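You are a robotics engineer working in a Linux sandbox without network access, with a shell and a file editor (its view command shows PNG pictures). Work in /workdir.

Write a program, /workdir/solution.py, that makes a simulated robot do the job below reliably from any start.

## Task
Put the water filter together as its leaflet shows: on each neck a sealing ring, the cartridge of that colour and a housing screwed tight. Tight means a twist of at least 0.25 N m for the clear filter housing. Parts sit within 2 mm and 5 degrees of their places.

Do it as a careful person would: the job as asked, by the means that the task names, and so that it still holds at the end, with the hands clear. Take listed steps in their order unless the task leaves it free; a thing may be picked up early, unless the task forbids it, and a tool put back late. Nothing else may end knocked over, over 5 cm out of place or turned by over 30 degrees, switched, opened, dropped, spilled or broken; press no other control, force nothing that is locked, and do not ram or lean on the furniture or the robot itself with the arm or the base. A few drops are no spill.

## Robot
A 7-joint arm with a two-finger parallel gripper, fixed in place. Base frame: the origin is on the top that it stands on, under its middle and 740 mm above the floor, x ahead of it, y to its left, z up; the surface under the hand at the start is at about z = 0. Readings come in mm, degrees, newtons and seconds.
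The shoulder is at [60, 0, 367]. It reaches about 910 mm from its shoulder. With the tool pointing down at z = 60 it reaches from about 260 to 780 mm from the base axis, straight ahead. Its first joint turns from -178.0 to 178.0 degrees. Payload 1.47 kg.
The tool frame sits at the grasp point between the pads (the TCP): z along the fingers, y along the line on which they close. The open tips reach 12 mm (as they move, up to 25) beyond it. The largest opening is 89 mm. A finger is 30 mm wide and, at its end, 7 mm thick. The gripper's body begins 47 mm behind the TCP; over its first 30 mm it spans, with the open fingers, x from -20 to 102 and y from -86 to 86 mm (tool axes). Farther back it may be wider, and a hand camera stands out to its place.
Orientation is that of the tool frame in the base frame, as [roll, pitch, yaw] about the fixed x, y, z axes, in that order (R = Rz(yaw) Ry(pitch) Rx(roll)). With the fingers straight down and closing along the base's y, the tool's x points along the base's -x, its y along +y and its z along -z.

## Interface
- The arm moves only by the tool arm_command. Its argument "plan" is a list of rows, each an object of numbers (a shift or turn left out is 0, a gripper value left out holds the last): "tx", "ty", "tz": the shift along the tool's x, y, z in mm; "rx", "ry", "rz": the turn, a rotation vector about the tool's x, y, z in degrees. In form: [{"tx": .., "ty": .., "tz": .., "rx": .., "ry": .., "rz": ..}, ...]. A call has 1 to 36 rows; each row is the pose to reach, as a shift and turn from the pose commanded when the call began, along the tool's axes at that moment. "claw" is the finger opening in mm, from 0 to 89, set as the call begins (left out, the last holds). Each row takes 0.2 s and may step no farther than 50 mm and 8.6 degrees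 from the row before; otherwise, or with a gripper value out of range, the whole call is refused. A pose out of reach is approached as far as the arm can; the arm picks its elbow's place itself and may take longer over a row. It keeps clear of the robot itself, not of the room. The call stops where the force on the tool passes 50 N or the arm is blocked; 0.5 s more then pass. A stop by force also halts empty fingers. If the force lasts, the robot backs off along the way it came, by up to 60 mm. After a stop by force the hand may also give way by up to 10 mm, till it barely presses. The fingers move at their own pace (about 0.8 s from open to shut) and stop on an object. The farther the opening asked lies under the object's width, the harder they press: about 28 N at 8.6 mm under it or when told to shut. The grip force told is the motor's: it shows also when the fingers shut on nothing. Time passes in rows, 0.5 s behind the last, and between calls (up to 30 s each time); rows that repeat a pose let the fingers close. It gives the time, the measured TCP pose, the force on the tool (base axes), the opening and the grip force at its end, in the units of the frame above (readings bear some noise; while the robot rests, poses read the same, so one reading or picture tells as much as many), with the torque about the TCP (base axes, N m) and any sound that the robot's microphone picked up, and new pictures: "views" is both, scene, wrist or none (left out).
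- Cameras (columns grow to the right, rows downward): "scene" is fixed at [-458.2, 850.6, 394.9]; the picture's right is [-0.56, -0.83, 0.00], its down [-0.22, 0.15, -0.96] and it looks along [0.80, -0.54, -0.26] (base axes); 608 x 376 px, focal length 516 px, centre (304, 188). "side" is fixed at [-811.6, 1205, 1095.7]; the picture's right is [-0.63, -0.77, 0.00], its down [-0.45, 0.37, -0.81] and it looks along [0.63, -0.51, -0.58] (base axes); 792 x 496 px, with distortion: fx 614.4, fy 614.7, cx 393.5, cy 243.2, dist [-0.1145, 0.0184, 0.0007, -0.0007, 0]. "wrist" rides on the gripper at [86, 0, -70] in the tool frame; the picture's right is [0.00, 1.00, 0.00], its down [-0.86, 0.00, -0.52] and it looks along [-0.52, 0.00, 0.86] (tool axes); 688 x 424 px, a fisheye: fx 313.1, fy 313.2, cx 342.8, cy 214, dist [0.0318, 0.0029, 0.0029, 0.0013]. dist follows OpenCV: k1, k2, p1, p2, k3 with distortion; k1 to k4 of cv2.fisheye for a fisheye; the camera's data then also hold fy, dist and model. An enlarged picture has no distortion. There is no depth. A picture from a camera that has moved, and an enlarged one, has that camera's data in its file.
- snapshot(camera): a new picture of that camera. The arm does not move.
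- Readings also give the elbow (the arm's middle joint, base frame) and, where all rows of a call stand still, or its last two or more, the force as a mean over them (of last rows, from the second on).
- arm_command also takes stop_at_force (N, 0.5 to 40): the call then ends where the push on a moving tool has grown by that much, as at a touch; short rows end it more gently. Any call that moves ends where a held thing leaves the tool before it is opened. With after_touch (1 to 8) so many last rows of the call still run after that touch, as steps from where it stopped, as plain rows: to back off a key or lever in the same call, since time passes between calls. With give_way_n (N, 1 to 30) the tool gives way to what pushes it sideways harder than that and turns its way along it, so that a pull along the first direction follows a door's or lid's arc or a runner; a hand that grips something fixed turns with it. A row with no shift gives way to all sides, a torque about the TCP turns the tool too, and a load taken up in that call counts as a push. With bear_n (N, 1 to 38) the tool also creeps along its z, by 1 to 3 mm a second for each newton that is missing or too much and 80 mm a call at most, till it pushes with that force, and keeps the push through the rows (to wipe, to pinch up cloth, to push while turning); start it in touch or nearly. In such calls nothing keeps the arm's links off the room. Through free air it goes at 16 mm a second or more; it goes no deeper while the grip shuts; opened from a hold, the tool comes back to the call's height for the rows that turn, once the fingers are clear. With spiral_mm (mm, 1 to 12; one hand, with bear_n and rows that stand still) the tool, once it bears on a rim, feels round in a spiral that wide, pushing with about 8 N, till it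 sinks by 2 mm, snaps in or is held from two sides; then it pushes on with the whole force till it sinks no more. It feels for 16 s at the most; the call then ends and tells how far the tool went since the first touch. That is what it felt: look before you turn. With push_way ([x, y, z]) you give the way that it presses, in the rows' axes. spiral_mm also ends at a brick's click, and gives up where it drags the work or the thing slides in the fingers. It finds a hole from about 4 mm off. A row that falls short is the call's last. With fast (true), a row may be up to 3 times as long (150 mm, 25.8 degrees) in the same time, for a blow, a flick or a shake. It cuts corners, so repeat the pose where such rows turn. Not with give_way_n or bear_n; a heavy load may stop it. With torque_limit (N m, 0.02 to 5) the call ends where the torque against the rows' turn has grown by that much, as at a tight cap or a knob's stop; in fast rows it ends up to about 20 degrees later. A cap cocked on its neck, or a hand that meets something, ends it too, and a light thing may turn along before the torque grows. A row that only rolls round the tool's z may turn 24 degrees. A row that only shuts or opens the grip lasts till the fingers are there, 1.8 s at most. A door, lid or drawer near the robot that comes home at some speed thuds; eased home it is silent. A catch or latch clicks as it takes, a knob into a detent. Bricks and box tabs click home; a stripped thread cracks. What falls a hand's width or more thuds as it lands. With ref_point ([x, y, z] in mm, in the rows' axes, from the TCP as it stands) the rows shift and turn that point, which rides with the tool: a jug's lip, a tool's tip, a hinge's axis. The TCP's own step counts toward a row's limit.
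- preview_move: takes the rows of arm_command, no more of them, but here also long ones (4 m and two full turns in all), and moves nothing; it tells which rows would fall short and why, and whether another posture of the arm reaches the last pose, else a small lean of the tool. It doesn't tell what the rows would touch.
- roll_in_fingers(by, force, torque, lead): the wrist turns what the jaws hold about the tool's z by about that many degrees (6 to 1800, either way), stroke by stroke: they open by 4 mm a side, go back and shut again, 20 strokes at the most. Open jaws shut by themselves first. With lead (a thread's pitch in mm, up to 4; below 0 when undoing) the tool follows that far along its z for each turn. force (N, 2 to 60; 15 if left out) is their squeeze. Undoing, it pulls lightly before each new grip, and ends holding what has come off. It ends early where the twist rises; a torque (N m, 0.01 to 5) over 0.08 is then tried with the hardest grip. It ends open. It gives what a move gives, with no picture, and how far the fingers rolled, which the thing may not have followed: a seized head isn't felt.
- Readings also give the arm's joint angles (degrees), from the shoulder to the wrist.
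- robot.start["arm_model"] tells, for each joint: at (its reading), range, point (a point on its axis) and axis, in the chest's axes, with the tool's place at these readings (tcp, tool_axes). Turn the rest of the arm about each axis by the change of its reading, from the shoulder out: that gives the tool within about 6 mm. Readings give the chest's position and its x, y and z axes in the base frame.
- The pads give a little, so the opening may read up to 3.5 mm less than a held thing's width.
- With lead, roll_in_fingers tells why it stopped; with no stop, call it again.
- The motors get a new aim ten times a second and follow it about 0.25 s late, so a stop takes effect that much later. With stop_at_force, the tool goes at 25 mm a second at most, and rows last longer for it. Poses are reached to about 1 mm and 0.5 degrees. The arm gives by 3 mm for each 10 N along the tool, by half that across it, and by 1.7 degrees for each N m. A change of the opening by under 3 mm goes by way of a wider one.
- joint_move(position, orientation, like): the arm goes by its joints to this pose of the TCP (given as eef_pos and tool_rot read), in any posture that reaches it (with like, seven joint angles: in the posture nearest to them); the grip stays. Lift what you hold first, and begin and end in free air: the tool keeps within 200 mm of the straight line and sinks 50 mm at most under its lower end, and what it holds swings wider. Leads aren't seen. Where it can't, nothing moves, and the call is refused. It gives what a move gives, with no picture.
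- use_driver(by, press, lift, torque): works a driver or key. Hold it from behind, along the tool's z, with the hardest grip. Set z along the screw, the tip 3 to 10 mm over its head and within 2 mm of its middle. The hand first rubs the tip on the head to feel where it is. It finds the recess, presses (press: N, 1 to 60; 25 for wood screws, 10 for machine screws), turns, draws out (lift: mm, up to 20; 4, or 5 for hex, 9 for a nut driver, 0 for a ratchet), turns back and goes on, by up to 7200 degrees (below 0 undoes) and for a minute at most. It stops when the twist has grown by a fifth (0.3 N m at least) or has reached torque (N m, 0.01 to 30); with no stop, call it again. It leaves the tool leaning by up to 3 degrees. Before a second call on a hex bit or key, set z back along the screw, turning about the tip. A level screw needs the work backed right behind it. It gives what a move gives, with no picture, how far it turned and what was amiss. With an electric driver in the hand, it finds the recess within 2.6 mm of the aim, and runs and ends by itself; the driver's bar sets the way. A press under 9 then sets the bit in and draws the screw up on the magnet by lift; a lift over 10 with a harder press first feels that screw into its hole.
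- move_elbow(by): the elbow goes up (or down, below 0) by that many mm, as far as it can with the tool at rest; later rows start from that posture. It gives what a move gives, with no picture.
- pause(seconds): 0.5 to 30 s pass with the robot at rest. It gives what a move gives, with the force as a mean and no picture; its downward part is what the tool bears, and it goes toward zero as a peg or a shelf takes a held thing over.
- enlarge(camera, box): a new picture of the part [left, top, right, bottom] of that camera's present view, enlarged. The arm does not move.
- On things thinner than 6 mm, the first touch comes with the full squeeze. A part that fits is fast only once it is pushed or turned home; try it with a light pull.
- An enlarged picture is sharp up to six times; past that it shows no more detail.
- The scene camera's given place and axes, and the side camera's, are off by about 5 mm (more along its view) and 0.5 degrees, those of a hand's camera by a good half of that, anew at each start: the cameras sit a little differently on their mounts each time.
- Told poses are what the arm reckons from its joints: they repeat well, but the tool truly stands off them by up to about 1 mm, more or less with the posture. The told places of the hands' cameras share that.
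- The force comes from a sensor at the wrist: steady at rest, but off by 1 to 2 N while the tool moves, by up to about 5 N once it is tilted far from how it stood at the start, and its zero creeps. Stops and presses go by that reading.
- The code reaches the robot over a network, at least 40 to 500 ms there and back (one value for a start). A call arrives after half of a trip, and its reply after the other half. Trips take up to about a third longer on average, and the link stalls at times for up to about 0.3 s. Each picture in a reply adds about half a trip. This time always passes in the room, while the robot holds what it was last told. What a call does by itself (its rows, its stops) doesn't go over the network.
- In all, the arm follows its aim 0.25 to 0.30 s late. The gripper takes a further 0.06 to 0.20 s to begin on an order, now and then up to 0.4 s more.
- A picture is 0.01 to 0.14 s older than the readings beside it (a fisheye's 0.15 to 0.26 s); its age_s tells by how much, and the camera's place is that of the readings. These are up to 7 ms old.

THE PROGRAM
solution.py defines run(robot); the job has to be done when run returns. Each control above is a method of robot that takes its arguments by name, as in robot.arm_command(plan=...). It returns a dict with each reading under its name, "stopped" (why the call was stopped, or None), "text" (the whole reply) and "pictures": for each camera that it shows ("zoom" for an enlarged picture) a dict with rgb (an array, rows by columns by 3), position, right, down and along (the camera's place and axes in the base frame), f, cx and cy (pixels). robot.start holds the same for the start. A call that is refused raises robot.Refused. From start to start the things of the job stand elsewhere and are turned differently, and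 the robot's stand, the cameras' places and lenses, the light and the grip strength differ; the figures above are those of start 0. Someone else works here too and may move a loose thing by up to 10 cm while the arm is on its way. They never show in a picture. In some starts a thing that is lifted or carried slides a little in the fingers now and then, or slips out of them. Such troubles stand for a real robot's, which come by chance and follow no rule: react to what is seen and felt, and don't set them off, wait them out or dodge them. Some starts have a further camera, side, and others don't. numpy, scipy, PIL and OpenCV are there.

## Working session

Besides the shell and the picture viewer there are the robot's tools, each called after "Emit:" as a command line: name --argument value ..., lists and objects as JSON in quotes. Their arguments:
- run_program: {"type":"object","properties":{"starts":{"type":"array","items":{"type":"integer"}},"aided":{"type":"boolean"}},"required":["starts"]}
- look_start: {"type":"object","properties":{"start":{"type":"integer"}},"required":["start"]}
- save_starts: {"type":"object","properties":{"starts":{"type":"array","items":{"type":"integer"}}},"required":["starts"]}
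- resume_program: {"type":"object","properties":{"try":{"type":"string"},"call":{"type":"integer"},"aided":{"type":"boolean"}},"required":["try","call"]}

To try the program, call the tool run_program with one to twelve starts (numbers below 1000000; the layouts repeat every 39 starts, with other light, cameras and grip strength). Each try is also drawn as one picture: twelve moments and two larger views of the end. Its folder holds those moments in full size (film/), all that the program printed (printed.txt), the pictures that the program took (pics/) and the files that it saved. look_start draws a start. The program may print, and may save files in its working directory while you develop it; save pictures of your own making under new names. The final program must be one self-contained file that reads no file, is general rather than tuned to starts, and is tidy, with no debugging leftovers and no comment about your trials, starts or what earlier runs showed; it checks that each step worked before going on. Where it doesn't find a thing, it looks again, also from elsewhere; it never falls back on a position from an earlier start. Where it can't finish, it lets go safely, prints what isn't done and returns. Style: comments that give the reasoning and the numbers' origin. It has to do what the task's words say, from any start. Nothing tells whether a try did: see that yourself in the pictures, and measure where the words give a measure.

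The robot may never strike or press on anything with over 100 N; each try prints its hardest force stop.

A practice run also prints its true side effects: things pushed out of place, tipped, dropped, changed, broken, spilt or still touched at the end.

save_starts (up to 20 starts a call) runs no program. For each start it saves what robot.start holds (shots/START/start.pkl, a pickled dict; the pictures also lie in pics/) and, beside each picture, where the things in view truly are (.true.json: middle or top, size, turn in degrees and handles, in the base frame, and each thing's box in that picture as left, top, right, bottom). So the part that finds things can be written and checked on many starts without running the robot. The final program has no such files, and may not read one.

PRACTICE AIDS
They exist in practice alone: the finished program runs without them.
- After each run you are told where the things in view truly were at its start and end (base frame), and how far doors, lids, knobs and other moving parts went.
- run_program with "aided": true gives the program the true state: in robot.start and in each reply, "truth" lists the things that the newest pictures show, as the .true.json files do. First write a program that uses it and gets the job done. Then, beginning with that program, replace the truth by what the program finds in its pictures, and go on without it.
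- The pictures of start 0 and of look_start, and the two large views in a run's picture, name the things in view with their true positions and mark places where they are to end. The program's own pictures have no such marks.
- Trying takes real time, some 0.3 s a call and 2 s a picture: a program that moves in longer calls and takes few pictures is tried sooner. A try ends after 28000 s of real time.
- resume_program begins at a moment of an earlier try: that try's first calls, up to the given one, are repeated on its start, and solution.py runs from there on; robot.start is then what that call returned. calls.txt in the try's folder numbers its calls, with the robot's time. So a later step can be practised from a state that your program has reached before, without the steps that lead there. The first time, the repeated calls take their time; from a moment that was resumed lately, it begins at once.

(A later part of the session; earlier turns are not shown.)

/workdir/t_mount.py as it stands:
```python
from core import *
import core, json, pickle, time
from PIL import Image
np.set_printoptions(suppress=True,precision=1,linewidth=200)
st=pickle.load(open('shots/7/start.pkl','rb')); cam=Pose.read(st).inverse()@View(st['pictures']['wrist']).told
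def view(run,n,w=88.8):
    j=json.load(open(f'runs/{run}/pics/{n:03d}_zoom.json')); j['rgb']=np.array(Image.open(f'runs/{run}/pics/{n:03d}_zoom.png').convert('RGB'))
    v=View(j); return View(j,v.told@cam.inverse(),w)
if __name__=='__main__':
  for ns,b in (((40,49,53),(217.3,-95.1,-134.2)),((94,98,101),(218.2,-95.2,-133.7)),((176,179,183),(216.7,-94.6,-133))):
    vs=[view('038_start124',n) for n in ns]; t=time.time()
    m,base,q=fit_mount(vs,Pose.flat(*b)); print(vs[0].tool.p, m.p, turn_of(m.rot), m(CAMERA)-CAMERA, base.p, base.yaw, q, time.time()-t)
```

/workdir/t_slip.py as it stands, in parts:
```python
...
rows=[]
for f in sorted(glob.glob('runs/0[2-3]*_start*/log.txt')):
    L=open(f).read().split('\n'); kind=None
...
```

View /workdir/m1.png

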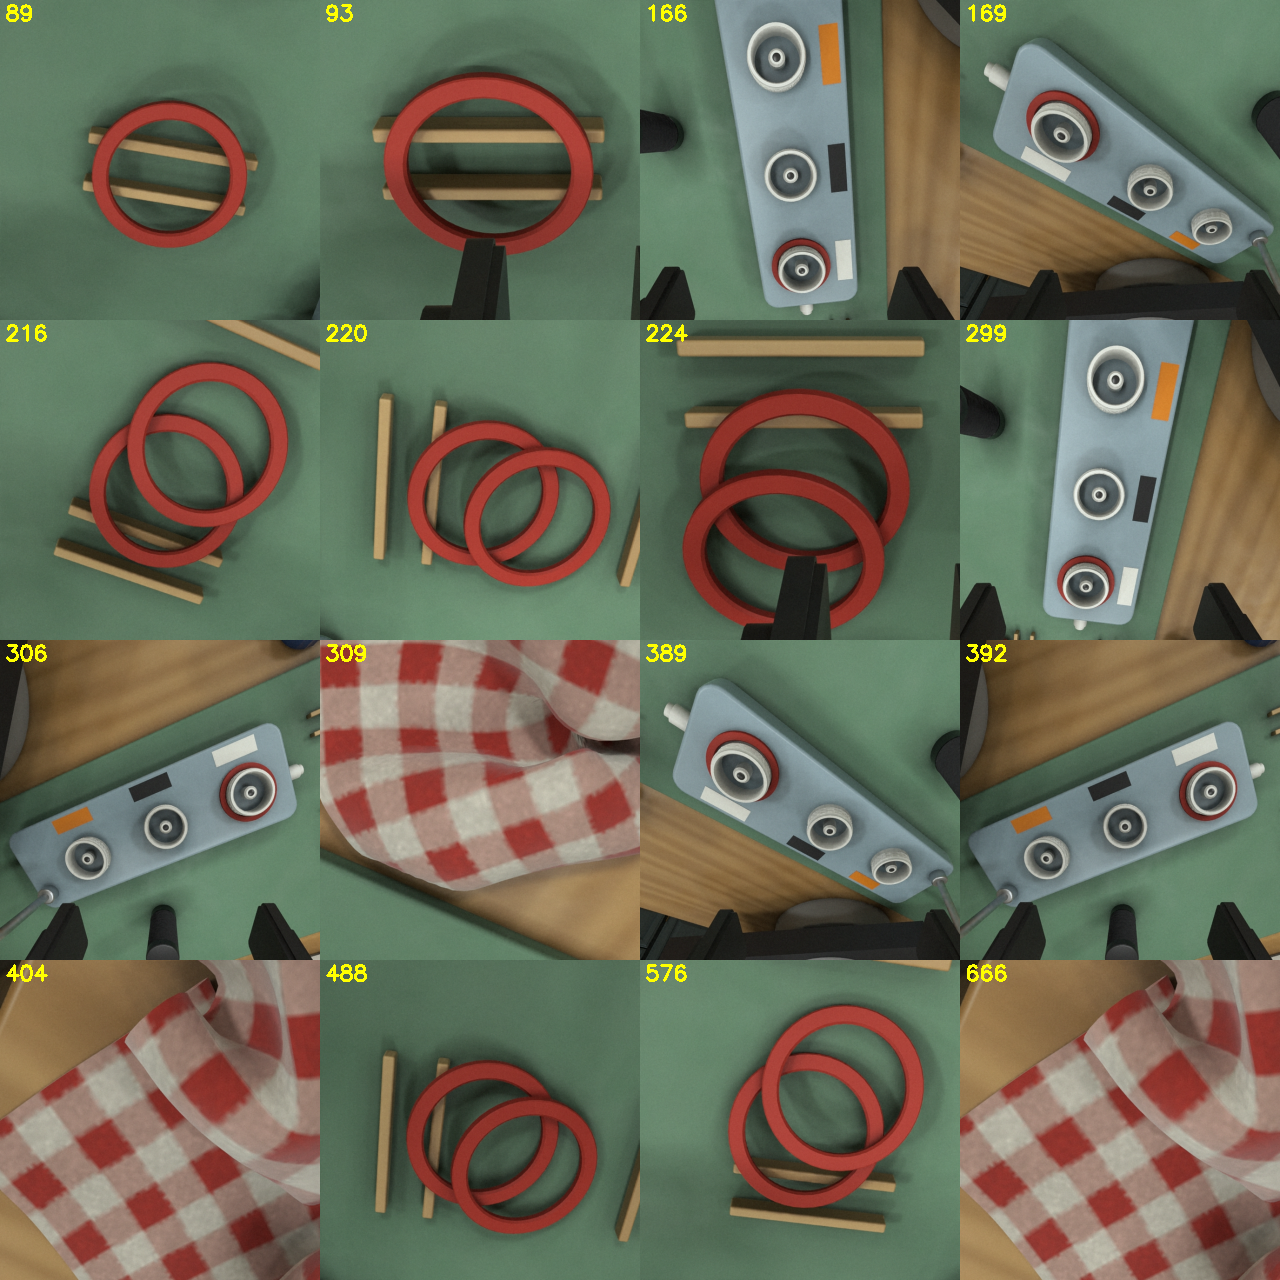

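View /workdir/m.png

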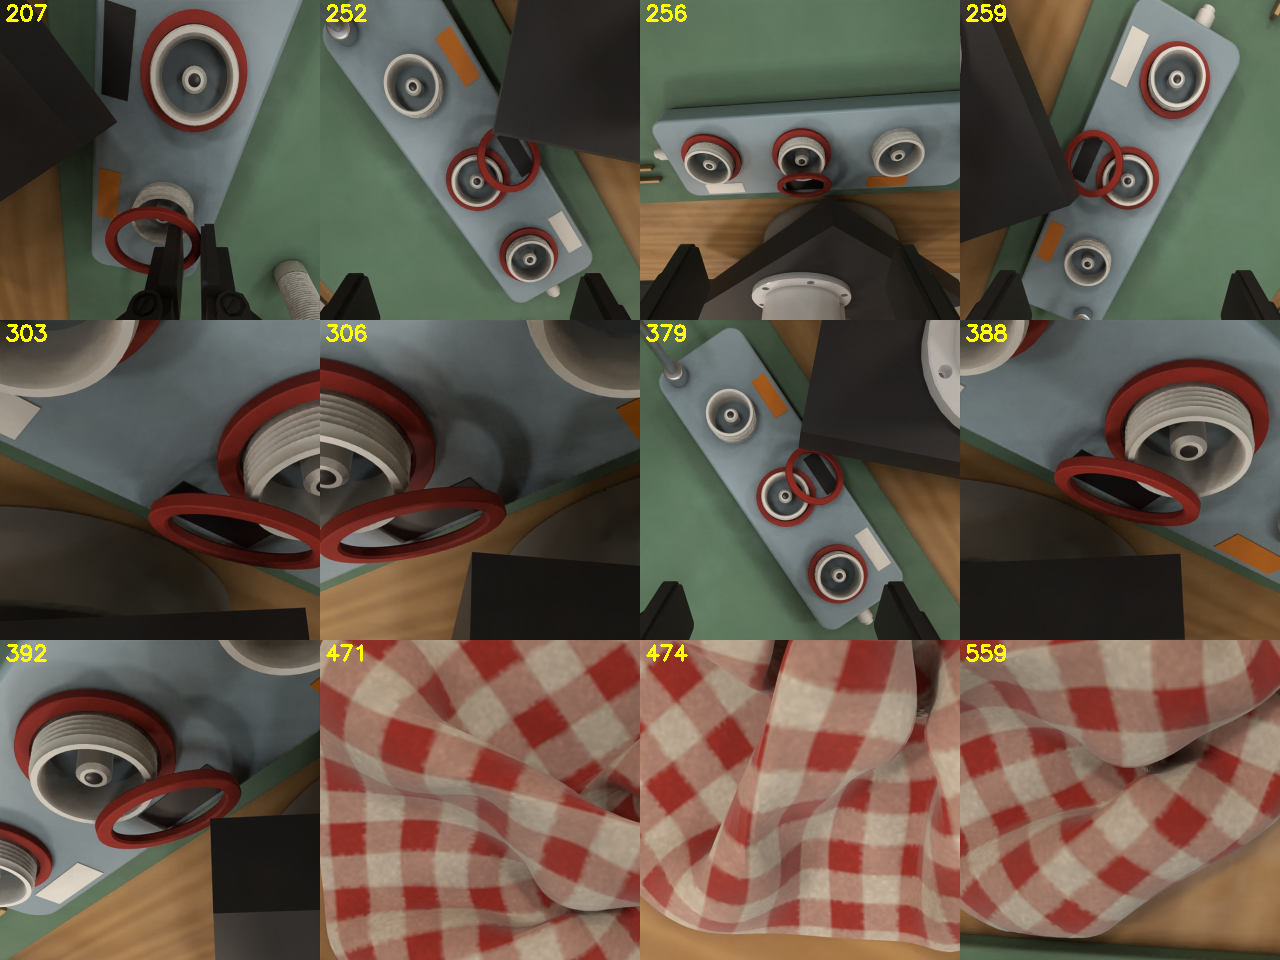

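```bash
cd /workdir && sed -i "s#runs/0\[2-3\]\*_start#runs/0[2-4]*_start#" t_slip.py; python3 t_slip.py 2>&1 | grep -v "^('0" | cut -c1-200; python3 t_slip.py | grep "ring.*\(SLIP\|SHIFT\)" ; for f in $(grep -l "ring slipped" runs/0[2-4]*/log.txt | grep -v "04[5-7]_"); do echo == $f; grep -B7 -m2 "!travel.*ring slipped" $f | grep -v "pic " | cut -c1-150 | awk '{ $3=""; print }'; done | head -90
```

```text
('cart', False, 'SLIP') 6
('cart', False, 'ok') 47
('cart', False, 'other') 7
('cart', False, 'slid') 7
('cart', True, 'SLIP') 2
('cart', True, 'ok') 46
('cart', True, 'slid') 9
('housing', False, 'SLIP') 1
('housing', False, 'ok') 90
('housing', False, 'slid') 7
('housing', True, 'SHIFT') 1
('housing', True, 'ok') 35
('housing', True, 'slid') 12
('ring', False, 'SLIP') 1
('ring', False, 'ok') 45
('ring', False, 'slid') 15
('ring', True, 'SHIFT') 2
('ring', True, 'SLIP') 7
('ring', True, 'ok') 60
('ring', True, 'other') 1
('ring', True, 'slid') 20
Counter({('ring', True): 1634.0, ('cart', True): 1603.0, ('housing', True): 1424.0, ('housing', False): 541.0, ('ring', False): 432.0, ('cart', False): 432.0})
('ring', False, 'SLIP') 1
('ring', True, 'SHIFT') 2
('ring', True, 'SLIP') 7
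('033_start91', 'ring', 5, 20.0, 346.1, 'SHIFT')
('034_start41', 'ring', 8, 28.0, 371.6, 'SLIP')
('037_start80', 'ring', 7, 34.0, 368.3, 'SLIP')
('037_start94', 'ring', 7, 22.0, 574.8, 'SLIP')
('038_start142', 'ring', 2, 12.0, 204.0, 'SLIP')
('038_start142', 'ring', 4, 17.0, 380.1, 'SLIP')
('038_start142', 'ring', 4, 16.0, 503.3, 'SLIP')
('038_start143', 'ring', 4, 15.0, 245.1, 'SHIFT')
('045_start174', 'ring', 1, 3.0, 133.2, 'SLIP')
('046_start3', 'ring', 0, 3.0, 0, 'SLIP')
== runs/034_start41/log.txt
64 103  REFUSED joint_move it found no way there; nothing moved [ 36. 19. -47. 147. -103. -21. -9.] [412. 38. 108.]
66 107  joint_move [626.7 43.4 323.3] [-19. 2. 22. 139. -8. -6. -48.] [ 2. -6. 0.] None None None
67 109  joint_move [617. -4.3 243.8] [ 9. 15. -21. 139. -41. -25. -44.] [-4. -4. -6.] None None None
68 111  joint_move [531.2 -29.7 186.8] [ 30. 26. -56. 141. -74. -42. -42.] [1. 3. 1.] None None None
69 112  joint_move [401.4 -59.2 221.6] [ 54. 39. -95. 141. -111. -62. -35.] [0. 5. 0.] None None None
70 114  joint_move [255.4 -53.4 340.8] [ 76. 54. -133. 142. -143. -83. -32.] [ 7. 4. -1.] None None None
72 116  STOP stopped in row 11: the held thing left the tool; the commanded pose is now the measured one
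72 119  !travel Trouble('the ring slipped out of the fingers')
== runs/037_start80/log.txt
155 268  REFUSED joint_move it found no way there; nothing moved [-149. 33. 110. 155. 136. -46. 121.] [ 180. -176. 181.]
155 268  REFUSED joint_move it found no way there; nothing moved [-149. 34. 114. 158. 133. -46. 119.] [ 180. -168. 179.]
155 268  REFUSED joint_move it found no way there; nothing moved [-149. 33. 113. 157. 134. -48. 119.] [ 172. -172. 184.]
155 268  REFUSED joint_move it found no way there; nothing moved [-151. 35. 112. 157. 134. -45. 123.] [ 176. -171. 179.]
155 268  REFUSED joint_move it found no way there; nothing moved [-149. 35. 113. 156. 133. -46. 121.] [ 183. -175. 183.]
158 272  joint_move [ 231.1 -493.1 368.3] [-127. -14. 70. 141. 72. -12. 95.] [ 4. 5. -8.] None None None
159 273  joint_move [ 231. -492.9 367.5] [-127. -14. 70. 141. 72. -12. 95.] [ 5. 2. -4.] None None the held thing left the tool;
159 274  !travel Trouble('the ring slipped out of the fingers')
== runs/037_start94/log.txt
62 91  joint_move [400.1 121.6 162.2] [-80. 23. 97. 152. -53. 36. -69.] [ 3. -9. 1.] None None None
63 92  joint_move [491.4 276.9 270.9] [-38. -2. 71. 138. -55. 17. -65.] [ 3. -6. 1.] None None None
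64 94  joint_move [341.3 509.5 574.8] [ -3. -27. 52. 124. -55. -2. -63.] [ -5. 2. -17.] None None None
65 95  joint_move [483.3 354.9 475.9] [ 16. -12. 11. 132. -74. -13. -42.] [-10. 4. -13.] None None None
66 98  joint_move [491.1 201.1 271.7] [ 30. 3. -26. 139. -96. -24. -17.] [-9. 10. -1.] None None None
67 100  joint_move [383.3 37.6 155.3] [ 49. 17. -67. 147. -117. -35. 6.] [-6. 3. 0.] None None None
68 101  joint_move [310.1 -37.8 153.8] [ 65. 22. -96. 154. -126. -37. 14.] [-1. -1. -1.] None None the held thing left the tool; the
68 103  !travel Trouble('the ring slipped out of the fingers')
== runs/038_start142/log.txt
255 365  fit_part -> (ring@[311.5 271. 2.2]/[ 0. 0. 57.], 1.00)
257 371  feel (P[326.5 286.1 24.1]/y-45.0/l0) -> True | P[327.3 286.3 25.2]/y-45.0/l0 w24.0 F [-0.6 -0.8 1.6] J [ 49. 29. -1. 143. 4.
259 373  claw (0.00) -> None | P[327.4 286.4 25.2]/y-45.0/l0 w11.2 F [-0.1 -0.4 0.5] J [ 49. 29. -1. 143. 4. 9. 89.] None
259 373  take -> True
259 373  >place (2)
262 381  joint_move [426.8 284.3 204. ] [ 22. 3. 14. 141. 37. 23. 53.] [-1. -1. 1.] None None None
263 382  joint_move [502.7 134.2 168.8] [-37. 17. 62. 143. 76. -7. 10.] [0. 2. 1.] None None None
263 385  !travel Trouble('the ring slipped out of the fingers')
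--  
313 465  claw (0.00) -> None | P[520.7 129. 37.5]/y-44.9/l0 w11.2 F [-0.3 -0.1 0.8] J [ -5. 37. 18. 124. -28. 23. 80.] None
313 465  take -> True
313 465  >place (2)
316 474  joint_move [604.8 148.2 264. ] [ 6. 10. 10. 126. -15. 22. 64.] [ 1. -3. 0.] None None None
317 476  joint_move [652.2 183.8 380.1] [ 27. 5. -12. 126. -20. -0. 62.] [0. 8. 2.] None None None
318 477  joint_move [608.4 51.8 247.6] [ 40. 14. -45. 137. -53. -16. 48.] [ 0. -1. 0.] None None None
319 480  joint_move [589. 30.4 230. ] [ 25. 14. -35. 134. -78. -16. 61.] [ 7. 18. 6.] None None the held thing left the tool; the comman
319 482  !travel Trouble('the ring slipped out of the fingers')
```

```bash
cd /workdir && cat t_nap2.py | head -30; cat t_dbg.py; cat resume.sh
```

```text
from t_mount import *
import glob,sys,os
np.set_printoptions(suppress=True,precision=1,linewidth=200)
def ob(o):
    if isinstance(o, tuple) and isinstance(o[0], str) and o[0] in 'PT': return Pose(o[1], o[2]) if o[0] == 'P' else Part(o[1], ob(o[2]))
    if isinstance(o, list): return [ob(x) for x in o]
    return o
for run in sys.argv[1:]:
    f=sorted(glob.glob(run+'/state_*.pkl'))[0 if '041' not in run else 2]; state,r=pickle.load(open(f,'rb')); room=Room()
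    for k,v in r.items(): setattr(room,k,ob(v))
    if room.napkin is None: print(run,'no napkin'); continue
    vs=[]
    for p in sorted(glob.glob(run+'/pics/*_wrist.json'))[1:9] if '041' not in run else sorted(glob.glob(run+'/pics/*_wrist.json'))[16:32]:
        j=json.load(open(p)); j['rgb']=np.array(Image.open(p[:-4]+'png').convert('RGB'))
        v=View(j); v=View(j,v.told@cam.inverse(),88.8); v.correct(ob(state['mount'])); v.gain=state['gain']; vs.append(v)
    out=[]
    for kind in SIZE:
        p,m=search_napkin(vs,room,kind); out.append('%s %.2f(%d)'%(kind,m,flat_distance(p.pose.p,room.napkin[0])))
    print(run[5:],'r%.0f'%room.napkin[1],'nearest part %.0f'%min(flat_distance(p.pose.p,room.napkin[0]) for p in room.loose),*out,flush=True)
import sys; sys.argv=sys.argv[:1]
from t_plan import *
def setup(s,j,held=None,w=24):
    st=pickle.load(open(f'shots/{s}/start.pkl','rb')); R=Fake(st); job=Sim(R); R.job=job; job.pics=job.sets=job.blind=job.detours=0
    base,leaf,nap,parts=layout(s,job,np.random.default_rng(0),0); room=job.room
    room.base,room.leaflet,room.napkin=base,leaf,nap; room.unknown_height=-np.inf; room.loose=parts
    R.j=np.array(j,float); R.cmd=R.K.chain(R.j)[2]; R.w=w; job.reply=R.reply(); job.aim=R.cmd; return job
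if __name__=='__main__':
  for j in ([-38,-45,-79,169,-69,48,142],[58,-35,-98,165,-77,36,-8]):
    job=setup(21,j); K=job.kinematics; print(job.aim.p,job.link_gap(job.joints),K.leverage(job.joints))
    jj=job.joints
    for P in straight(job.aim,raised(job.aim,300),20):
        jj=K.solve(P,jj)
        if jj is None: print('none'); break
        print(P.p,jj,round(K.leverage(jj)),round(job.link_gap(jj)),round(job.gap(P)),K.chain(jj)[0][3])
def load(run,call,j,w=44):
    s=int(run.split('start')[1])%39; job=setup(s,j,w=w)
    def ob(o):
        if isinstance(o, tuple) and isinstance(o[0], str) and o[0] in 'PT': return Pose(o[1], o[2]) if o[0] == 'P' else Part(o[1], ob(o[2]))
        if isinstance(o, list): return [ob(x) for x in o]
        return o
    state,room=pickle.load(open('runs/%s/state_%03d.pkl'%(run,call),'rb'))
    for k,v in room.items(): setattr(job.room,k,ob(v))
    job.labels=state['labels']; return job
#!/bin/bash
# usage: ./resume.sh runs/NNN_startS CALL [extras]  -> builds solution.py with that state
cd /workdir; echo "_STATE = ($2, '$(base64 -w0 $1/state_$(printf %03d $2).pkl)')" > _state.py; shift; shift; ./build.sh dev_log.py _state.py "$@"
```

```bash
cd /workdir; cat t_plan.py; sed -n 120,180p src/1_common.py
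```

```text
"""offline planner test: python3 t_plan.py [-v] [-r seed] layouts..."""
import sys,pickle,glob,json,time,traceback
import core
from core import *
np.set_printoptions(suppress=True,precision=0,linewidth=200)
def things(s):
    th={}
    for f in glob.glob(f'shots/{s}/pics/*.true.json'):
        for t in json.load(open(f))['things']: th[(t['name'],tuple(t['centre']))]=t
    return list(th.values())
class Refused(Exception): pass
class Fake:
    Refused=Refused
    def __init__(s,start):
        s.start=start; s.K=Kinematics(start); s.j=np.array(start['joint angles']); s.cmd=Pose.read(start); s.w=88.8; s.grip=0; s.t=0; s.calls=0; s.lev=99; s.rolls=0; s.j7=0; s.refs=0; s.heldhops=0; s.hops=0; s.jump=0; s.short=0; s.top=0; s.tilt=0; s.tops=[]; s.j5=0
    def reply(s,stopped=None):
        s.calls+=1; _,_,P=s.K.chain(s.j); pts=s.K.chain(s.j)[0]
        return {'eef_pos':P.p.tolist(),'tool_rot':Rotation.from_matrix(P.rot).as_euler('xyz',degrees=True).tolist(),'joint angles':s.j.tolist(),'gripper_width':s.w,'grasp_force':0,'stopped':stopped,'time':s.t,'elbow':pts[3],'force':[0,0,0]}
    def poses(s,plan): return [s.cmd@Pose((r['tx'],r['ty'],r['tz']),turn((r['rx'],r['ry'],r['rz']))) for r in plan]
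    def run(s,poses):
        for P in poses:
            j=s.K.solve(P,s.j)
            if j is None: s.short+=1; s.cmd=s.K.chain(s.j)[2]; return
            s.jump=max(s.jump,np.abs(j-s.j)[:6].max()); s.j=j; s.cmd=P; s.j5=max(s.j5,np.abs(j[[0,2,4]]).max()); s.lev=min(s.lev,s.K.leverage(j)); s.t+=.2
            if V and s.K.leverage(j)<19: print('      LOW %.0f'%s.K.leverage(j),[f.name for f in traceback.extract_stack()[3:-2]],P.p,j)
    def arm_command(s,plan,claw=None,**k):
        if claw is not None: s.w=max(claw,s.grip if claw==0 else 0); s.t+=1
        s.run(s.poses(plan)); s.t+=.5; return s.reply()
    def preview_move(s,plan): return {'text':'ok' if s.K.track(s.poses(plan),s.j) else 'fall short'}
    def joint_move(s,position,orientation,like):
        like=np.array(like); u=np.random.default_rng(np.abs(np.round(like[:6]/14)+50).astype(int)).random(); v=np.random.default_rng(np.abs(like*100).astype(int)).random()
        bad=s.K.chain(like)[0][3][1]>60 and like[1]<-28; odd=like[5]<-10
        if v<((1 if u<.25 else .7 if u<.6 else .1) if bad else (1 if u<.06 else .5 if u<.2 else 0) if odd else (1 if u<.01 else .02)): s.refs+=1; raise Refused('no way')
        P,J=s.K.jacobian(like); n=np.linalg.svd(J)[2][-1]
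        j=s.K.solve(P,like+n*.055*(n@(s.K.limits.mean(1)-like)))
        j0=s.j; s.j=like if j is None else j; s.cmd=s.K.chain(s.j)[2]
        if s.job.held is not None:
            for q in np.linspace(j0,s.j,5): Q=s.K.chain(q)[2]; s.top=max(s.top,Q.p[2]); s.tilt=max(s.tilt,angle_between(Q.z,-UP))
        pass; s.t+=1.5; s.hops+=1; s.heldhops+=s.job.held is not None; return s.reply()
    def roll_in_fingers(s,by,**k):
        if s.j[6]+by>125: s.j7+=1
        s.rolls+=by; s.run([s.cmd@Pose(rot=turn(UP*a)) for a in range(12,by+1,12)]); s.t+=8; s.w=72
        return s.reply('torque asked for' if s.rolls%1080==0 else None)
V='-v' in sys.argv; FLIP=-90 if '-f' in sys.argv else 90
class Sim(Job):
    def close_up(self,*a): self.pics+=1; return None
    def snapshot(self): self.pics+=1; return View(self.lens)
    def measure_held(self,view): pass
    def take(self,part,grips):
        self.robot.grip=GRIP_WIDTH[part.kind]; r=super().take(part,grips); self.robot.grip=0
        if V and r: print('   took',part.kind,part.pose.p,'angle %.0f'%angle_in_hand(self.held),self.joints)
        return r
    def set_down(self,*a):
        self.sets+=1; p=super().set_down(*a); p.pose=resting(p,self.room).pose
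        if V: print('   set',p.kind,p.pose.p,p.pose.z*57,self.joints)
        return p
    def sits_home(self,part,index): return True
    def travel(self,goals,work=lambda g:[],choice=4):
        t=time.time(); h=self.robot.hops; r=super().travel(goals,work,choice)
        if V and (r is None or self.robot.hops>h or time.time()-t>3): print('     travel',sys._getframe(1).f_code.co_name,None if r is None else r.p,'hops',self.robot.hops-h,self.joints,'%.1fs'%(time.time()-t))
        if r is None and sys._getframe(1).f_code.co_name=='face': self.blind+=1
        self.detours+=self.robot.hops>h
        R=self.robot
        if R.top: R.tops.append('%d/%d'%(R.top,R.tilt)); R.top=R.tilt=0
        return r
core.measure_part=lambda views,part,b,room:(part,1.0)
core.fit_part=lambda views,part,*a,**k:(part,1.0)
core.fit_base=lambda views,base,*a:(base,1.0)
core.upside_down=lambda v,p:False
def layout(s,job,rng,shake):
    T=things(s); rings=[t for t in T if 'ring' in t['name']]; y=rings[0]['yaw']+180
    r=np.array([t['centre'] for t in rings]); B=Pose.flat(*(r.mean(0)[:2]+215*heading(y)[:2]),y)
    if len(rings)!=3 or B.local(AXIS)[1]>0:
        b=[t for t in T if 'board' in t['name']][0]; B=Pose.flat(*b['centre'][:2],b['yaw'])
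    room=job.room; room.board=B; base=B@Pose((-15,-60,0))
    L=[t for t in T if 'leaflet' in t['name']]
    leaf=(Pose.flat(*L[0]['centre'][:2],L[0]['yaw']) if L else B@Pose((50,275,0)))@Pose((0,-91,0))
    N=[t for t in T if 'napkin' in t['name']]; nap=(np.r_[N[0]['centre'][:2],0],110.) if N else None
    parts=[Part('ring',B@Pose((-215,v,22))) for v in (-95,0,95)]
    for t in T:
        k='housing' if 'housing' in t['name'] else t['name'].split()[0] if 'cartridge' in t['name'] else None
        if k: parts.append(Part(k,Pose.along(t['centre'],heading(t['yaw']+FLIP) if t['tilt']>45 else UP)))
    if not L:
        def gap(u):
            room.leaflet=B@Pose((u,184,0)); return min(30,min(room.fixture_distance(p.outline_points()).min() for p in parts))
        room.unknown_height=-np.inf; leaf=B@Pose((max((50,20,80,-11,110),key=gap),184,0)); room.leaflet=None; room.unknown_height=LEAFLET_HEIGHT
    return base,leaf,nap,parts
def one(s,seed):
    rng=np.random.default_rng(seed); st=pickle.load(open(f'shots/{s}/start.pkl','rb')); R=Fake(st); job=Sim(R); R.job=job; job.pics=job.sets=job.blind=job.detours=0
    base,leaf,nap,parts=layout(s,job,rng,0); room=job.room; t0=time.time(); note=''
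    try:
        job.go(raised(job.aim,320)); job.look_round(NEAR_SPOTS)
        room.base,room.leaflet,room.napkin=base,leaf,nap; room.unknown_height=OVER_PARTS
        nb=len(job.base_views()); job.labels=COLOURS; room.unknown_height=-np.inf; room.loose=parts
        if nb<3: note+=' baseviews%d'%nb
        if seed:
            for p in parts:
                if rng.random()<.4:
                    for _ in range(30):
                        q=Part(p.kind,p.pose.shifted(heading(rng.uniform(0,360))*rng.uniform(30,100)))
                        if seed%2==0 and q.kind!='ring': q.pose=Pose.along(q.pose.p,heading(rng.uniform(0,360)))
                        q=resting(q,room); pts=q.outline_points()
                        if room.clearance(np.c_[pts,np.zeros(len(pts))],but=p,over_support=10)>9 and np.ptp(room.floor(pts))==0 and room.floor(pts)[0]<DECK and (np.abs(room.board.local(q.pose.p)[:2])<TABLE_HALF-40).all(): p.pose=q.pose; break
        while min(map(len,room.stacks))<3:
            k,i=job.next_step()
            if not any(p.kind==k for p in room.loose): room.stacks[i].append(k); note+=' no-'+k; continue
            if V: print('fit',k,i)
            try: job.fit(k,i)
            except Trouble as e:
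                p=min((p for p in room.loose if p.kind==k),key=lambda p:flat_distance(p.pose.p,room.neck(i)),default=None)
                note+=' FAIL[%s %d: %s %s]'%(k,i,e,None if p is None else (p.pose.p,p.pose.z*57,round(flat_distance(p.pose.p,AXIS))))
                if job.held is None and p is not None: room.loose.remove(p)
                job.held=None; room.stacks[i].append(k); job.let_go()
    except Exception: note+=traceback.format_exc()[-500:]
    note+=' jmax%d tops '%R.j5+' '.join(R.tops)
    if R.j7: note+=' J7x%d'%R.j7
    print(s,seed,'t%.0f calls %d pics %d sets %d blind %d detours %d hops %d/%d ref %d/%d lev %.0f jump %.0f short %d cpu %.0f'%(R.t,R.calls,job.pics,job.sets,job.blind,job.detours,R.hops,R.heldhops,R.refs,len(job.refused),R.lev,R.jump,R.short,time.time()-t0),note,flush=True)
if __name__=='__main__':
    a=[x for x in sys.argv[1:] if x not in ('-v','-f')]; seed=0
    if a and a[0]=='-r': seed=int(a[1]); a=a[2:]
    for s in map(int,a): one(s,seed)
    def __init__(self, p=(0, 0, 0), rot=None):
        self.p = np.array(p, float)
        self.rot = np.eye(3) if rot is None else np.array(rot, float)

    @classmethod
    def flat(cls, x, y, yaw):
        return cls((x, y, 0), turn(UP * yaw))

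    @classmethod
    def along(cls, p, axis):
        axis = unit(axis)
        return cls(p, swing(UP, axis) if axis[2] > -0.999 else np.diag([1.0, -1.0, -1.0]))

    @classmethod
    def read(cls, reply):
        return cls(reply["eef_pos"], Rotation.from_euler("xyz", reply["tool_rot"], degrees=True).as_matrix())

    def __call__(self, points):
        return np.asarray(points, float) @ self.rot.T + self.p

    def __matmul__(self, other):
        return Pose(self(other.p), self.rot @ other.rot)

    def local(self, points):
        return (np.asarray(points, float) - self.p) @ self.rot

    def inverse(self):
        return Pose(-self.p @ self.rot, self.rot.T)

    def shifted(self, by):
        return Pose(self.p + by, self.rot)

    @property
    def z(self):
        return self.rot[:, 2]

    @property
    def yaw(self):
        return bearing(self.rot[:, 0])


class Part:
    """A ring, a housing or a cartridge (named by its colour); the pose is at its middle."""

    def __init__(self, kind, pose, size=None):
        self.kind, self.pose = kind, pose
        self.radius, self.length = size or SIZE[kind]

    def moved(self, by):
        return Part(self.kind, by @ self.pose)

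    @property
    def tilt(self):
        return angle_between(self.pose.z, UP)

    def end(self, sign):
        return self.pose((0, 0, sign * self.length / 2))

    def outline_points(self):
        rim = circle(16) * self.radius
        return self.pose(np.vstack([rim + UP * z for z in np.linspace(-1, 1, 5) * self.length / 2]))
```

```bash
cd /workdir; ls; wc -l src/*.py; diff -rq src src_048; cat build.sh
```

```text
__pycache__
_state.py
build.sh
cal0.npy
core.py
dev.py
dev_log.py
ds.py
e1.py
e10.py
e11.py
e12.py
e13.py
e14.py
e15.py
e2.py
e3.py
e4.py
e5.py
e6.py
e7.py
e8.py
e9.py
ed.py
fit1.py
head.py
m.png
m1.png
m_cart.png
m_housing.png
m_ring.png
meas.py
meas2.py
mont.py
mz.py
o1.txt
o13.txt
o2.txt
o5.txt
off
p1.txt
p2.txt
pics
probe.py
prof.out
res.py
resume.sh
rl.sh
runs
shots
show.py
solution.py
src
src_018
src_026
src_032
src_034
src_037
src_038
src_042
src_048
start0
t_base.py
t_board.py
t_bore.py
t_col.py
t_col2.py
t_dbg.py
t_dim.py
t_find.py
t_h.py
t_hang.py
t_hook.py
t_ik.py
t_man.py
t_man2.py
t_map.py
t_mast.py
t_mount.py
t_nap.py
t_nap2.py
t_ov.py
t_part.py
t_plan.py
t_plate.py
t_plate2.py
t_post.py
t_press.py
t_ref.py
t_retake.py
t_rings.py
t_rings2.py
t_sit.py
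t_slip.py
t_sv.py
t_v.py
t_x.py
tab.py
x_alt.py
x_collect.py
x_jm.py
x_look.py
x_model.py
x_null.py
x_off.py
x_roll.py
x_set.py
x_stop.py
   180 src/1_common.py
   291 src/2_arm.py
   103 src/3_room.py
   113 src/4_sight.py
   273 src/5_find.py
   247 src/6_measure.py
   246 src/7_pilot.py
   344 src/8_hand.py
   393 src/9_job.py
  2190 total
#!/bin/bash
# usage: ./build.sh [extra files appended]
cd /workdir; cat src/[0-9]*.py > core.py; cat core.py "$@" > solution.py; python3 -m py_compile solution.py
```

```bash
cd /workdir; cat src/7_pilot.py
```

```text
# ---------------------------------------------------------------- getting about

CAMERA = np.array([86.0, 0.0, -70.0])
# Things are looked at 22 degrees off the tool's z: near the picture's middle, above the fingers.
SIGHT = np.array([-np.sin(np.radians(22)), 0.0, np.cos(np.radians(22))])
# The TCP stays under this height, so that the wrist passes under the shelf.
CEILING = 400.0
# No loose part stands taller than a housing on the board.
OVER_PARTS = 115.0
# Where work is done, the joints keep within these ranges: well off their stops, and the upper arm not turned over.
USUAL_LOW, USUAL_HIGH = np.array([-165, -80, -115, 20, -165, -80, -162]), np.array([165, 100, 115, 172, 165, 150, 162])
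# The joints fly at a leverage of about 12; twice that is asked for on the way, and more where things are touched.
LEVERAGE_ON_WAY, LEVERAGE_AT_WORK = 22.0, 30.0
# Rows leave the posture to the arm; it may end this much more strained than the best one, which is 80 degrees of twist.
SLACK = 8.0
# joint_move's search may miss a clear way, and find it to a posture that is a degree or two off.
NUDGES = np.vstack([np.zeros(7), np.random.default_rng(0).uniform(-2, 2, (5, 7))])


def raised(pose, height):
    """The pose lifted to a height, and drawn inward if the arm (700 mm to the wrist) needs that."""
    if height <= pose.p[2]:
        return pose
    pose = pose.shifted(UP * (height - pose.p[2]))
    wrist = pose((0, 0, -WRIST)) - AXIS
    excess = np.hypot(*wrist[:2]) - np.sqrt(700.0 ** 2 - (wrist[2] - 367) ** 2)
    return pose.shifted(-heading(bearing(wrist)) * excess) if excess > 0 else pose


def cramped(pose):
    """A cost for places so near the robot that the arm has to fold up."""
    return 0.1 * max(0.0, 300 - flat_distance(pose((0, 0, -WRIST)), AXIS))


def hops(corners, step):
    """Joints along straight lines through the corners, the first left out. In hops this short the arm keeps to those lines."""
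    return [joints for a, b in zip(corners, corners[1:]) for joints in np.linspace(a, b, int(np.abs(b - a).max() // step) + 2)[1:]]


def detours(start, goal):
    """Ways of the joints round one corner, where the upper arm is about upright; the shortest first."""
    random = np.random.default_rng(0).uniform(size=(80, 7))
    low, high = np.minimum(start, goal) - (40, 0, 20, 0, 0, 0, 0), np.maximum(start, goal) + (40, 0, 20, 0, 0, 20, 0)
    low[[1, 3]], high[[1, 3]] = (-45, 115), (15, 160)
    corners = np.clip(low + (high - low) * random, USUAL_LOW, USUAL_HIGH)
    return sorted(([start, corner, goal] for corner in corners), key=lambda way: np.linalg.norm(np.diff(way, axis=0), axis=1).sum())


class Pilot(Arm):
    """The arm with its knowledge of the room: plans clear ways and takes pictures."""

    def __init__(self, robot):
        super().__init__(robot)
        self.room = Room()
        self.mount, self.gain = Pose(), np.ones(3)
        self.camera = Pose.read(robot.start).inverse() @ View(robot.start["pictures"]["wrist"]).told
        self.lens = robot.start["pictures"]["wrist"]
        # Postures to which the arm could not be brought.
        self.refused = []

    def gap(self, pose):
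        """The room for the hand and the part in it."""
        balls = hand_balls(self.opening)
        if self.held is not None:
            points = self.held.outline_points()
            balls = np.vstack([balls, np.c_[points, np.zeros(len(points))]])
        return self.room.clearance(placed(balls, pose))

    def link_gap(self, joints):
        return self.room.clearance(self.kinematics.link_balls(joints), stand=False)

    def can_pass(self, track):
        """Whether the arm may pass through these joints; it may always leave the place where it is."""
        leverage = min(LEVERAGE_ON_WAY, 0.8 * self.kinematics.leverage(self.joints))
        margin = min(5.0, self.link_gap(self.joints) - 5)
        return track is not None and all(self.kinematics.leverage(joints) > leverage and self.link_gap(joints) > margin for joints in track)

    def at_ease(self, track):
        return track is not None and all((USUAL_LOW < joints).all() and (joints < USUAL_HIGH).all()
                                         and self.kinematics.leverage(joints) > LEVERAGE_AT_WORK
                                         and self.link_gap(joints) > 10 for joints in track)

    def can_work(self, joints, goal, work):
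        """Whether the arm, with these joints at the goal, follows the path `work` at ease and can rise again."""
        track = self.kinematics.track
        return (self.at_ease([joints]) and self.at_ease(track(work, joints))
                and self.can_pass(track(straight(goal, raised(goal, min(goal.p[2] + 80, 260)), 20.0), joints)))

    def strain(self, joints):
        """A cost for postures that are twisted, folded up, weak, far from the present one, or lean toward the mast's side."""
        change, elbow = np.abs(joints - self.joints), self.kinematics.chain(joints)[0][3]
        return (0.1 * np.abs(joints[[1, 2, 4]]).sum() + 2 * max(0.0, joints[3] - 164) - min(45.0, self.kinematics.leverage(joints))
                + 0.03 * change.max() + 0.06 * change[4:6].sum() + (0.08 * max(0.0, elbow[1] - 40) if joints[1] < 0 else 0.0))

    def postures(self, goal, work):
        """The joints that suit the work at a goal, the best first."""
        usual = [joints for joints in self.kinematics.postures(goal) if (USUAL_LOW < joints).all() and (joints < USUAL_HIGH).all()]
        return (joints for joints in sorted(usual, key=self.strain) if self.can_work(joints, goal, work))

    def crossings(self, goal, spacing):
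        """Ever higher pairs of poses, over the hand and over the goal, with clear ways up and down."""
        # A part is carried low, so that it would not fall far; the empty hand passes over
        # everything, since things may have been moved.
        lowest = max(OVER_PARTS + 35 if self.held is None else 0.0, min(self.aim.p[2], goal.p[2]))
        ends = [(pose, min(6.0, self.gap(pose) - 2)) for pose in (self.aim, goal)]
        for height in np.arange(lowest, max(lowest, CEILING) + 1, spacing):
            if all(self.gap(pose) >= margin for end, margin in ends for pose in straight(end, raised(end, height), 15.0)):
                yield raised(self.aim, height), raised(goal, height)

    def try_rows(self, path, work=()):
        """Follows a path if the arm can pass along it and along `work` after it. Where the joints have far to go, rows are made shorter."""
        track = self.kinematics.track(path, self.joints)
        if track is None:
            return False
        changes = np.abs(np.diff(track, axis=0)).max(1)
        path = [pose for a, b, change in zip([self.aim] + path, path, changes) for pose in divide(a, b, change / 12)]
        if not (self.can_pass(self.kinematics.track([*path, *work], self.joints)) and self.can_follow([*path, *work])):
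            return False
        self.follow(path)
        return True

    def fly(self, goal, work, strain=np.inf):
        """Goes up, across and down to the goal, if the posture that this leads to suits the work there."""
        step = 45.0 if self.held is None else 25.0
        paths = (straight(self.aim, first, step) + sweep(first, last, step, bulge) + straight(last, goal, step)
                 for first, last in self.crossings(goal, 15.0) for bulge in (0.0, 150.0)
                 if all(self.gap(pose) > 12 for pose in [first] + sweep(first, last, 20.0, bulge)))
        for path in itertools.islice(paths, 4):
            track = self.kinematics.track(path, self.joints)
            if track is not None and self.strain(track[-1]) < strain and self.can_work(track[-1], goal, work) and self.try_rows(path, work):
                return True
        return False

    def rise(self, pose, joints, top):
        """The pose and the joints as far on the way from `pose` to `top` as the arm may pass."""
        for higher in straight(pose, top, 20.0):
            following = self.kinematics.track([higher], joints)
            if not self.can_pass(following):
                break
            pose, joints = higher, following[-1]
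        return pose, joints

    def clear_between(self, corners, gap):
        """Whether hand and links have room along straight lines of the joints, and the hand does not dip."""
        kinematics = self.kinematics
        first, last = (kinematics.chain(joints)[2] for joints in (corners[0], corners[-1]))
        gap, link_gap = min(gap, self.gap(first) - 2), min(5.0, self.link_gap(corners[0]) - 5)
        floor = min(first.p[2], last.p[2], OVER_PARTS + 60) - 25
        # A few widely spread samples first, to give up early.
        samples = hops(corners, 4.0)
        passing = ((joints, kinematics.chain(joints)[2]) for start in (4, 0, 2, 6, 1, 5, 3, 7) for joints in samples[start::8])
        return all(pose.p[2] > floor and self.gap(pose) > gap and self.link_gap(joints) > link_gap for joints, pose in passing)

    def joint_route(self, goal, posture, roundabout):
        """A clear way to a chosen posture at the goal: a pose to rise to, and joints to pass through from there; or None."""
        for tops in self.crossings(goal, 80.0 if roundabout else 40.0):
            (first, up), (last, down) = self.rise(self.aim, self.joints, tops[0]), self.rise(goal, posture, tops[1])
            for corners in detours(up, down) if roundabout else [[up, down]]:
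                stops = hops(corners, 45.0)
                if (all(np.abs(joints - other)[:6].max() > 15 for joints in stops for other in self.refused)
                        and (self.held is None or last.p[2] > goal.p[2] + 20) and self.clear_between(corners, 18.0)):
                    return first, stops
        return None

    def hop(self, joints):
        """Goes a short way to a posture by the joints or, failing that, by rows that take the hand the same way."""
        kinematics = self.kinematics
        for aim in joints + NUDGES:
            if self.clear_between([self.joints, aim], 8.0):
                with suppress(self.robot.Refused):
                    self.go_by_joints(kinematics.chain(aim)[2], aim)
                    return True
        poses = [self.aim] + [kinematics.chain(between)[2] for between in hops([self.joints, joints], 4.0)]
        path = [pose for a, b in zip(poses, poses[1:]) for pose in straight(a, b, 30.0)]
        return all(self.gap(pose) > 8 for pose in path) and self.try_rows(path)

    def fly_by_joints(self, goal, work, posture, roundabout):
        """Like `fly`, but across by the joints, so as to arrive in a chosen posture."""
        route = self.joint_route(goal, posture, roundabout)
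        if route is None or not self.try_rows(straight(self.aim, route[0], 25.0)):
            return False
        for joints in route[1]:
            if not self.hop(joints):
                self.refused.append(joints)
                return self.fly(goal, work)
        return self.try_rows(straight(self.aim, goal, 25.0), work)

    def travel(self, goals, work=lambda goal: [], choice=4):
        """Goes to one of the first few goals that have a clear way and from which the path `work(goal)` can be followed.

        Gives that goal, or None.
        """
        options = ((goal, list(itertools.islice(self.postures(goal, work(goal)), 3))) for goal in goals)
        options = (option for option in options if option[1])
        for _ in range(3):
            tried = []
            for goal, postures in itertools.islice(options, choice):
                if self.fly(goal, work(goal), self.strain(postures[0]) + SLACK):
                    return goal
                tried.append((goal, postures))
            ends = sorted(((goal, joints) for goal, postures in tried for joints in postures), key=lambda end: self.strain(end[1]))
            # Postures of one kind tend to be blocked alike, so no more than two of a kind are tried.
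            ends = [end for rank, end in enumerate(ends) if sum(np.abs(end[1] - other)[:6].max() < 25 for _, other in ends[:rank]) < 2]
            for (goal, joints), roundabout in itertools.product(ends[:6], (False, True)):
                if self.fly_by_joints(goal, work(goal), joints, roundabout):
                    return goal
            for goal, _ in tried:
                if self.fly(goal, work(goal)):
                    return goal
        return None

    def viewpoints(self, target, distance, side, leans):
        """Tool poses that show the target, those with the camera nearest to the bearing `side` first."""
        outward = bearing(target - AXIS)
        choices = []
        for twist, (rank, lean) in itertools.product(range(-150, 151, 15), enumerate(leans)):
            rot = tool_down(outward + twist, lean)
            pose = Pose(target - rot @ (CAMERA + SIGHT * distance), rot)
            choices.append((abs(wrap(outward + twist - side)) + 25 * rank + 8 * cramped(pose), pose))
        return (pose for _, pose in sorted(choices, key=lambda item: item[0]) if pose.p[2] < CEILING and self.gap(pose) > 15)

    def face(self, target, distance, side, leans=(0, 15, -15, 30, -30, 45)):
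        """Brings the camera to a distance from the target; False if it can't get there."""
        return self.travel(self.viewpoints(target, distance, side, leans)) is not None

    def wrist_view(self, picture):
        view = View(picture, self.pose, self.opening)
        view.correct(self.mount)
        view.gain = self.gain
        return view

    def snapshot(self):
        return self.wrist_view(self.robot.snapshot(camera="wrist")["pictures"]["wrist"])

    def close_up(self, points, margin=12.0):
        """An enlarged picture of the points with a margin in mm round them."""
        whole = View(self.lens)
        whole.pose = self.pose @ self.mount @ self.camera
        pixels = whole.pixels(points)
        spare = margin * whole.focal[0] / np.linalg.norm(points - whole.pose.p, axis=1).min()
        low = np.clip(pixels.min(0) - spare, 0, whole.size - 40)
        high = np.clip(pixels.max(0) + spare, low + 40, whole.size)
        box = [int(value) for value in np.r_[low, high]]
        return self.wrist_view(self.robot.enlarge(camera="wrist", box=box)["pictures"]["zoom"])
```

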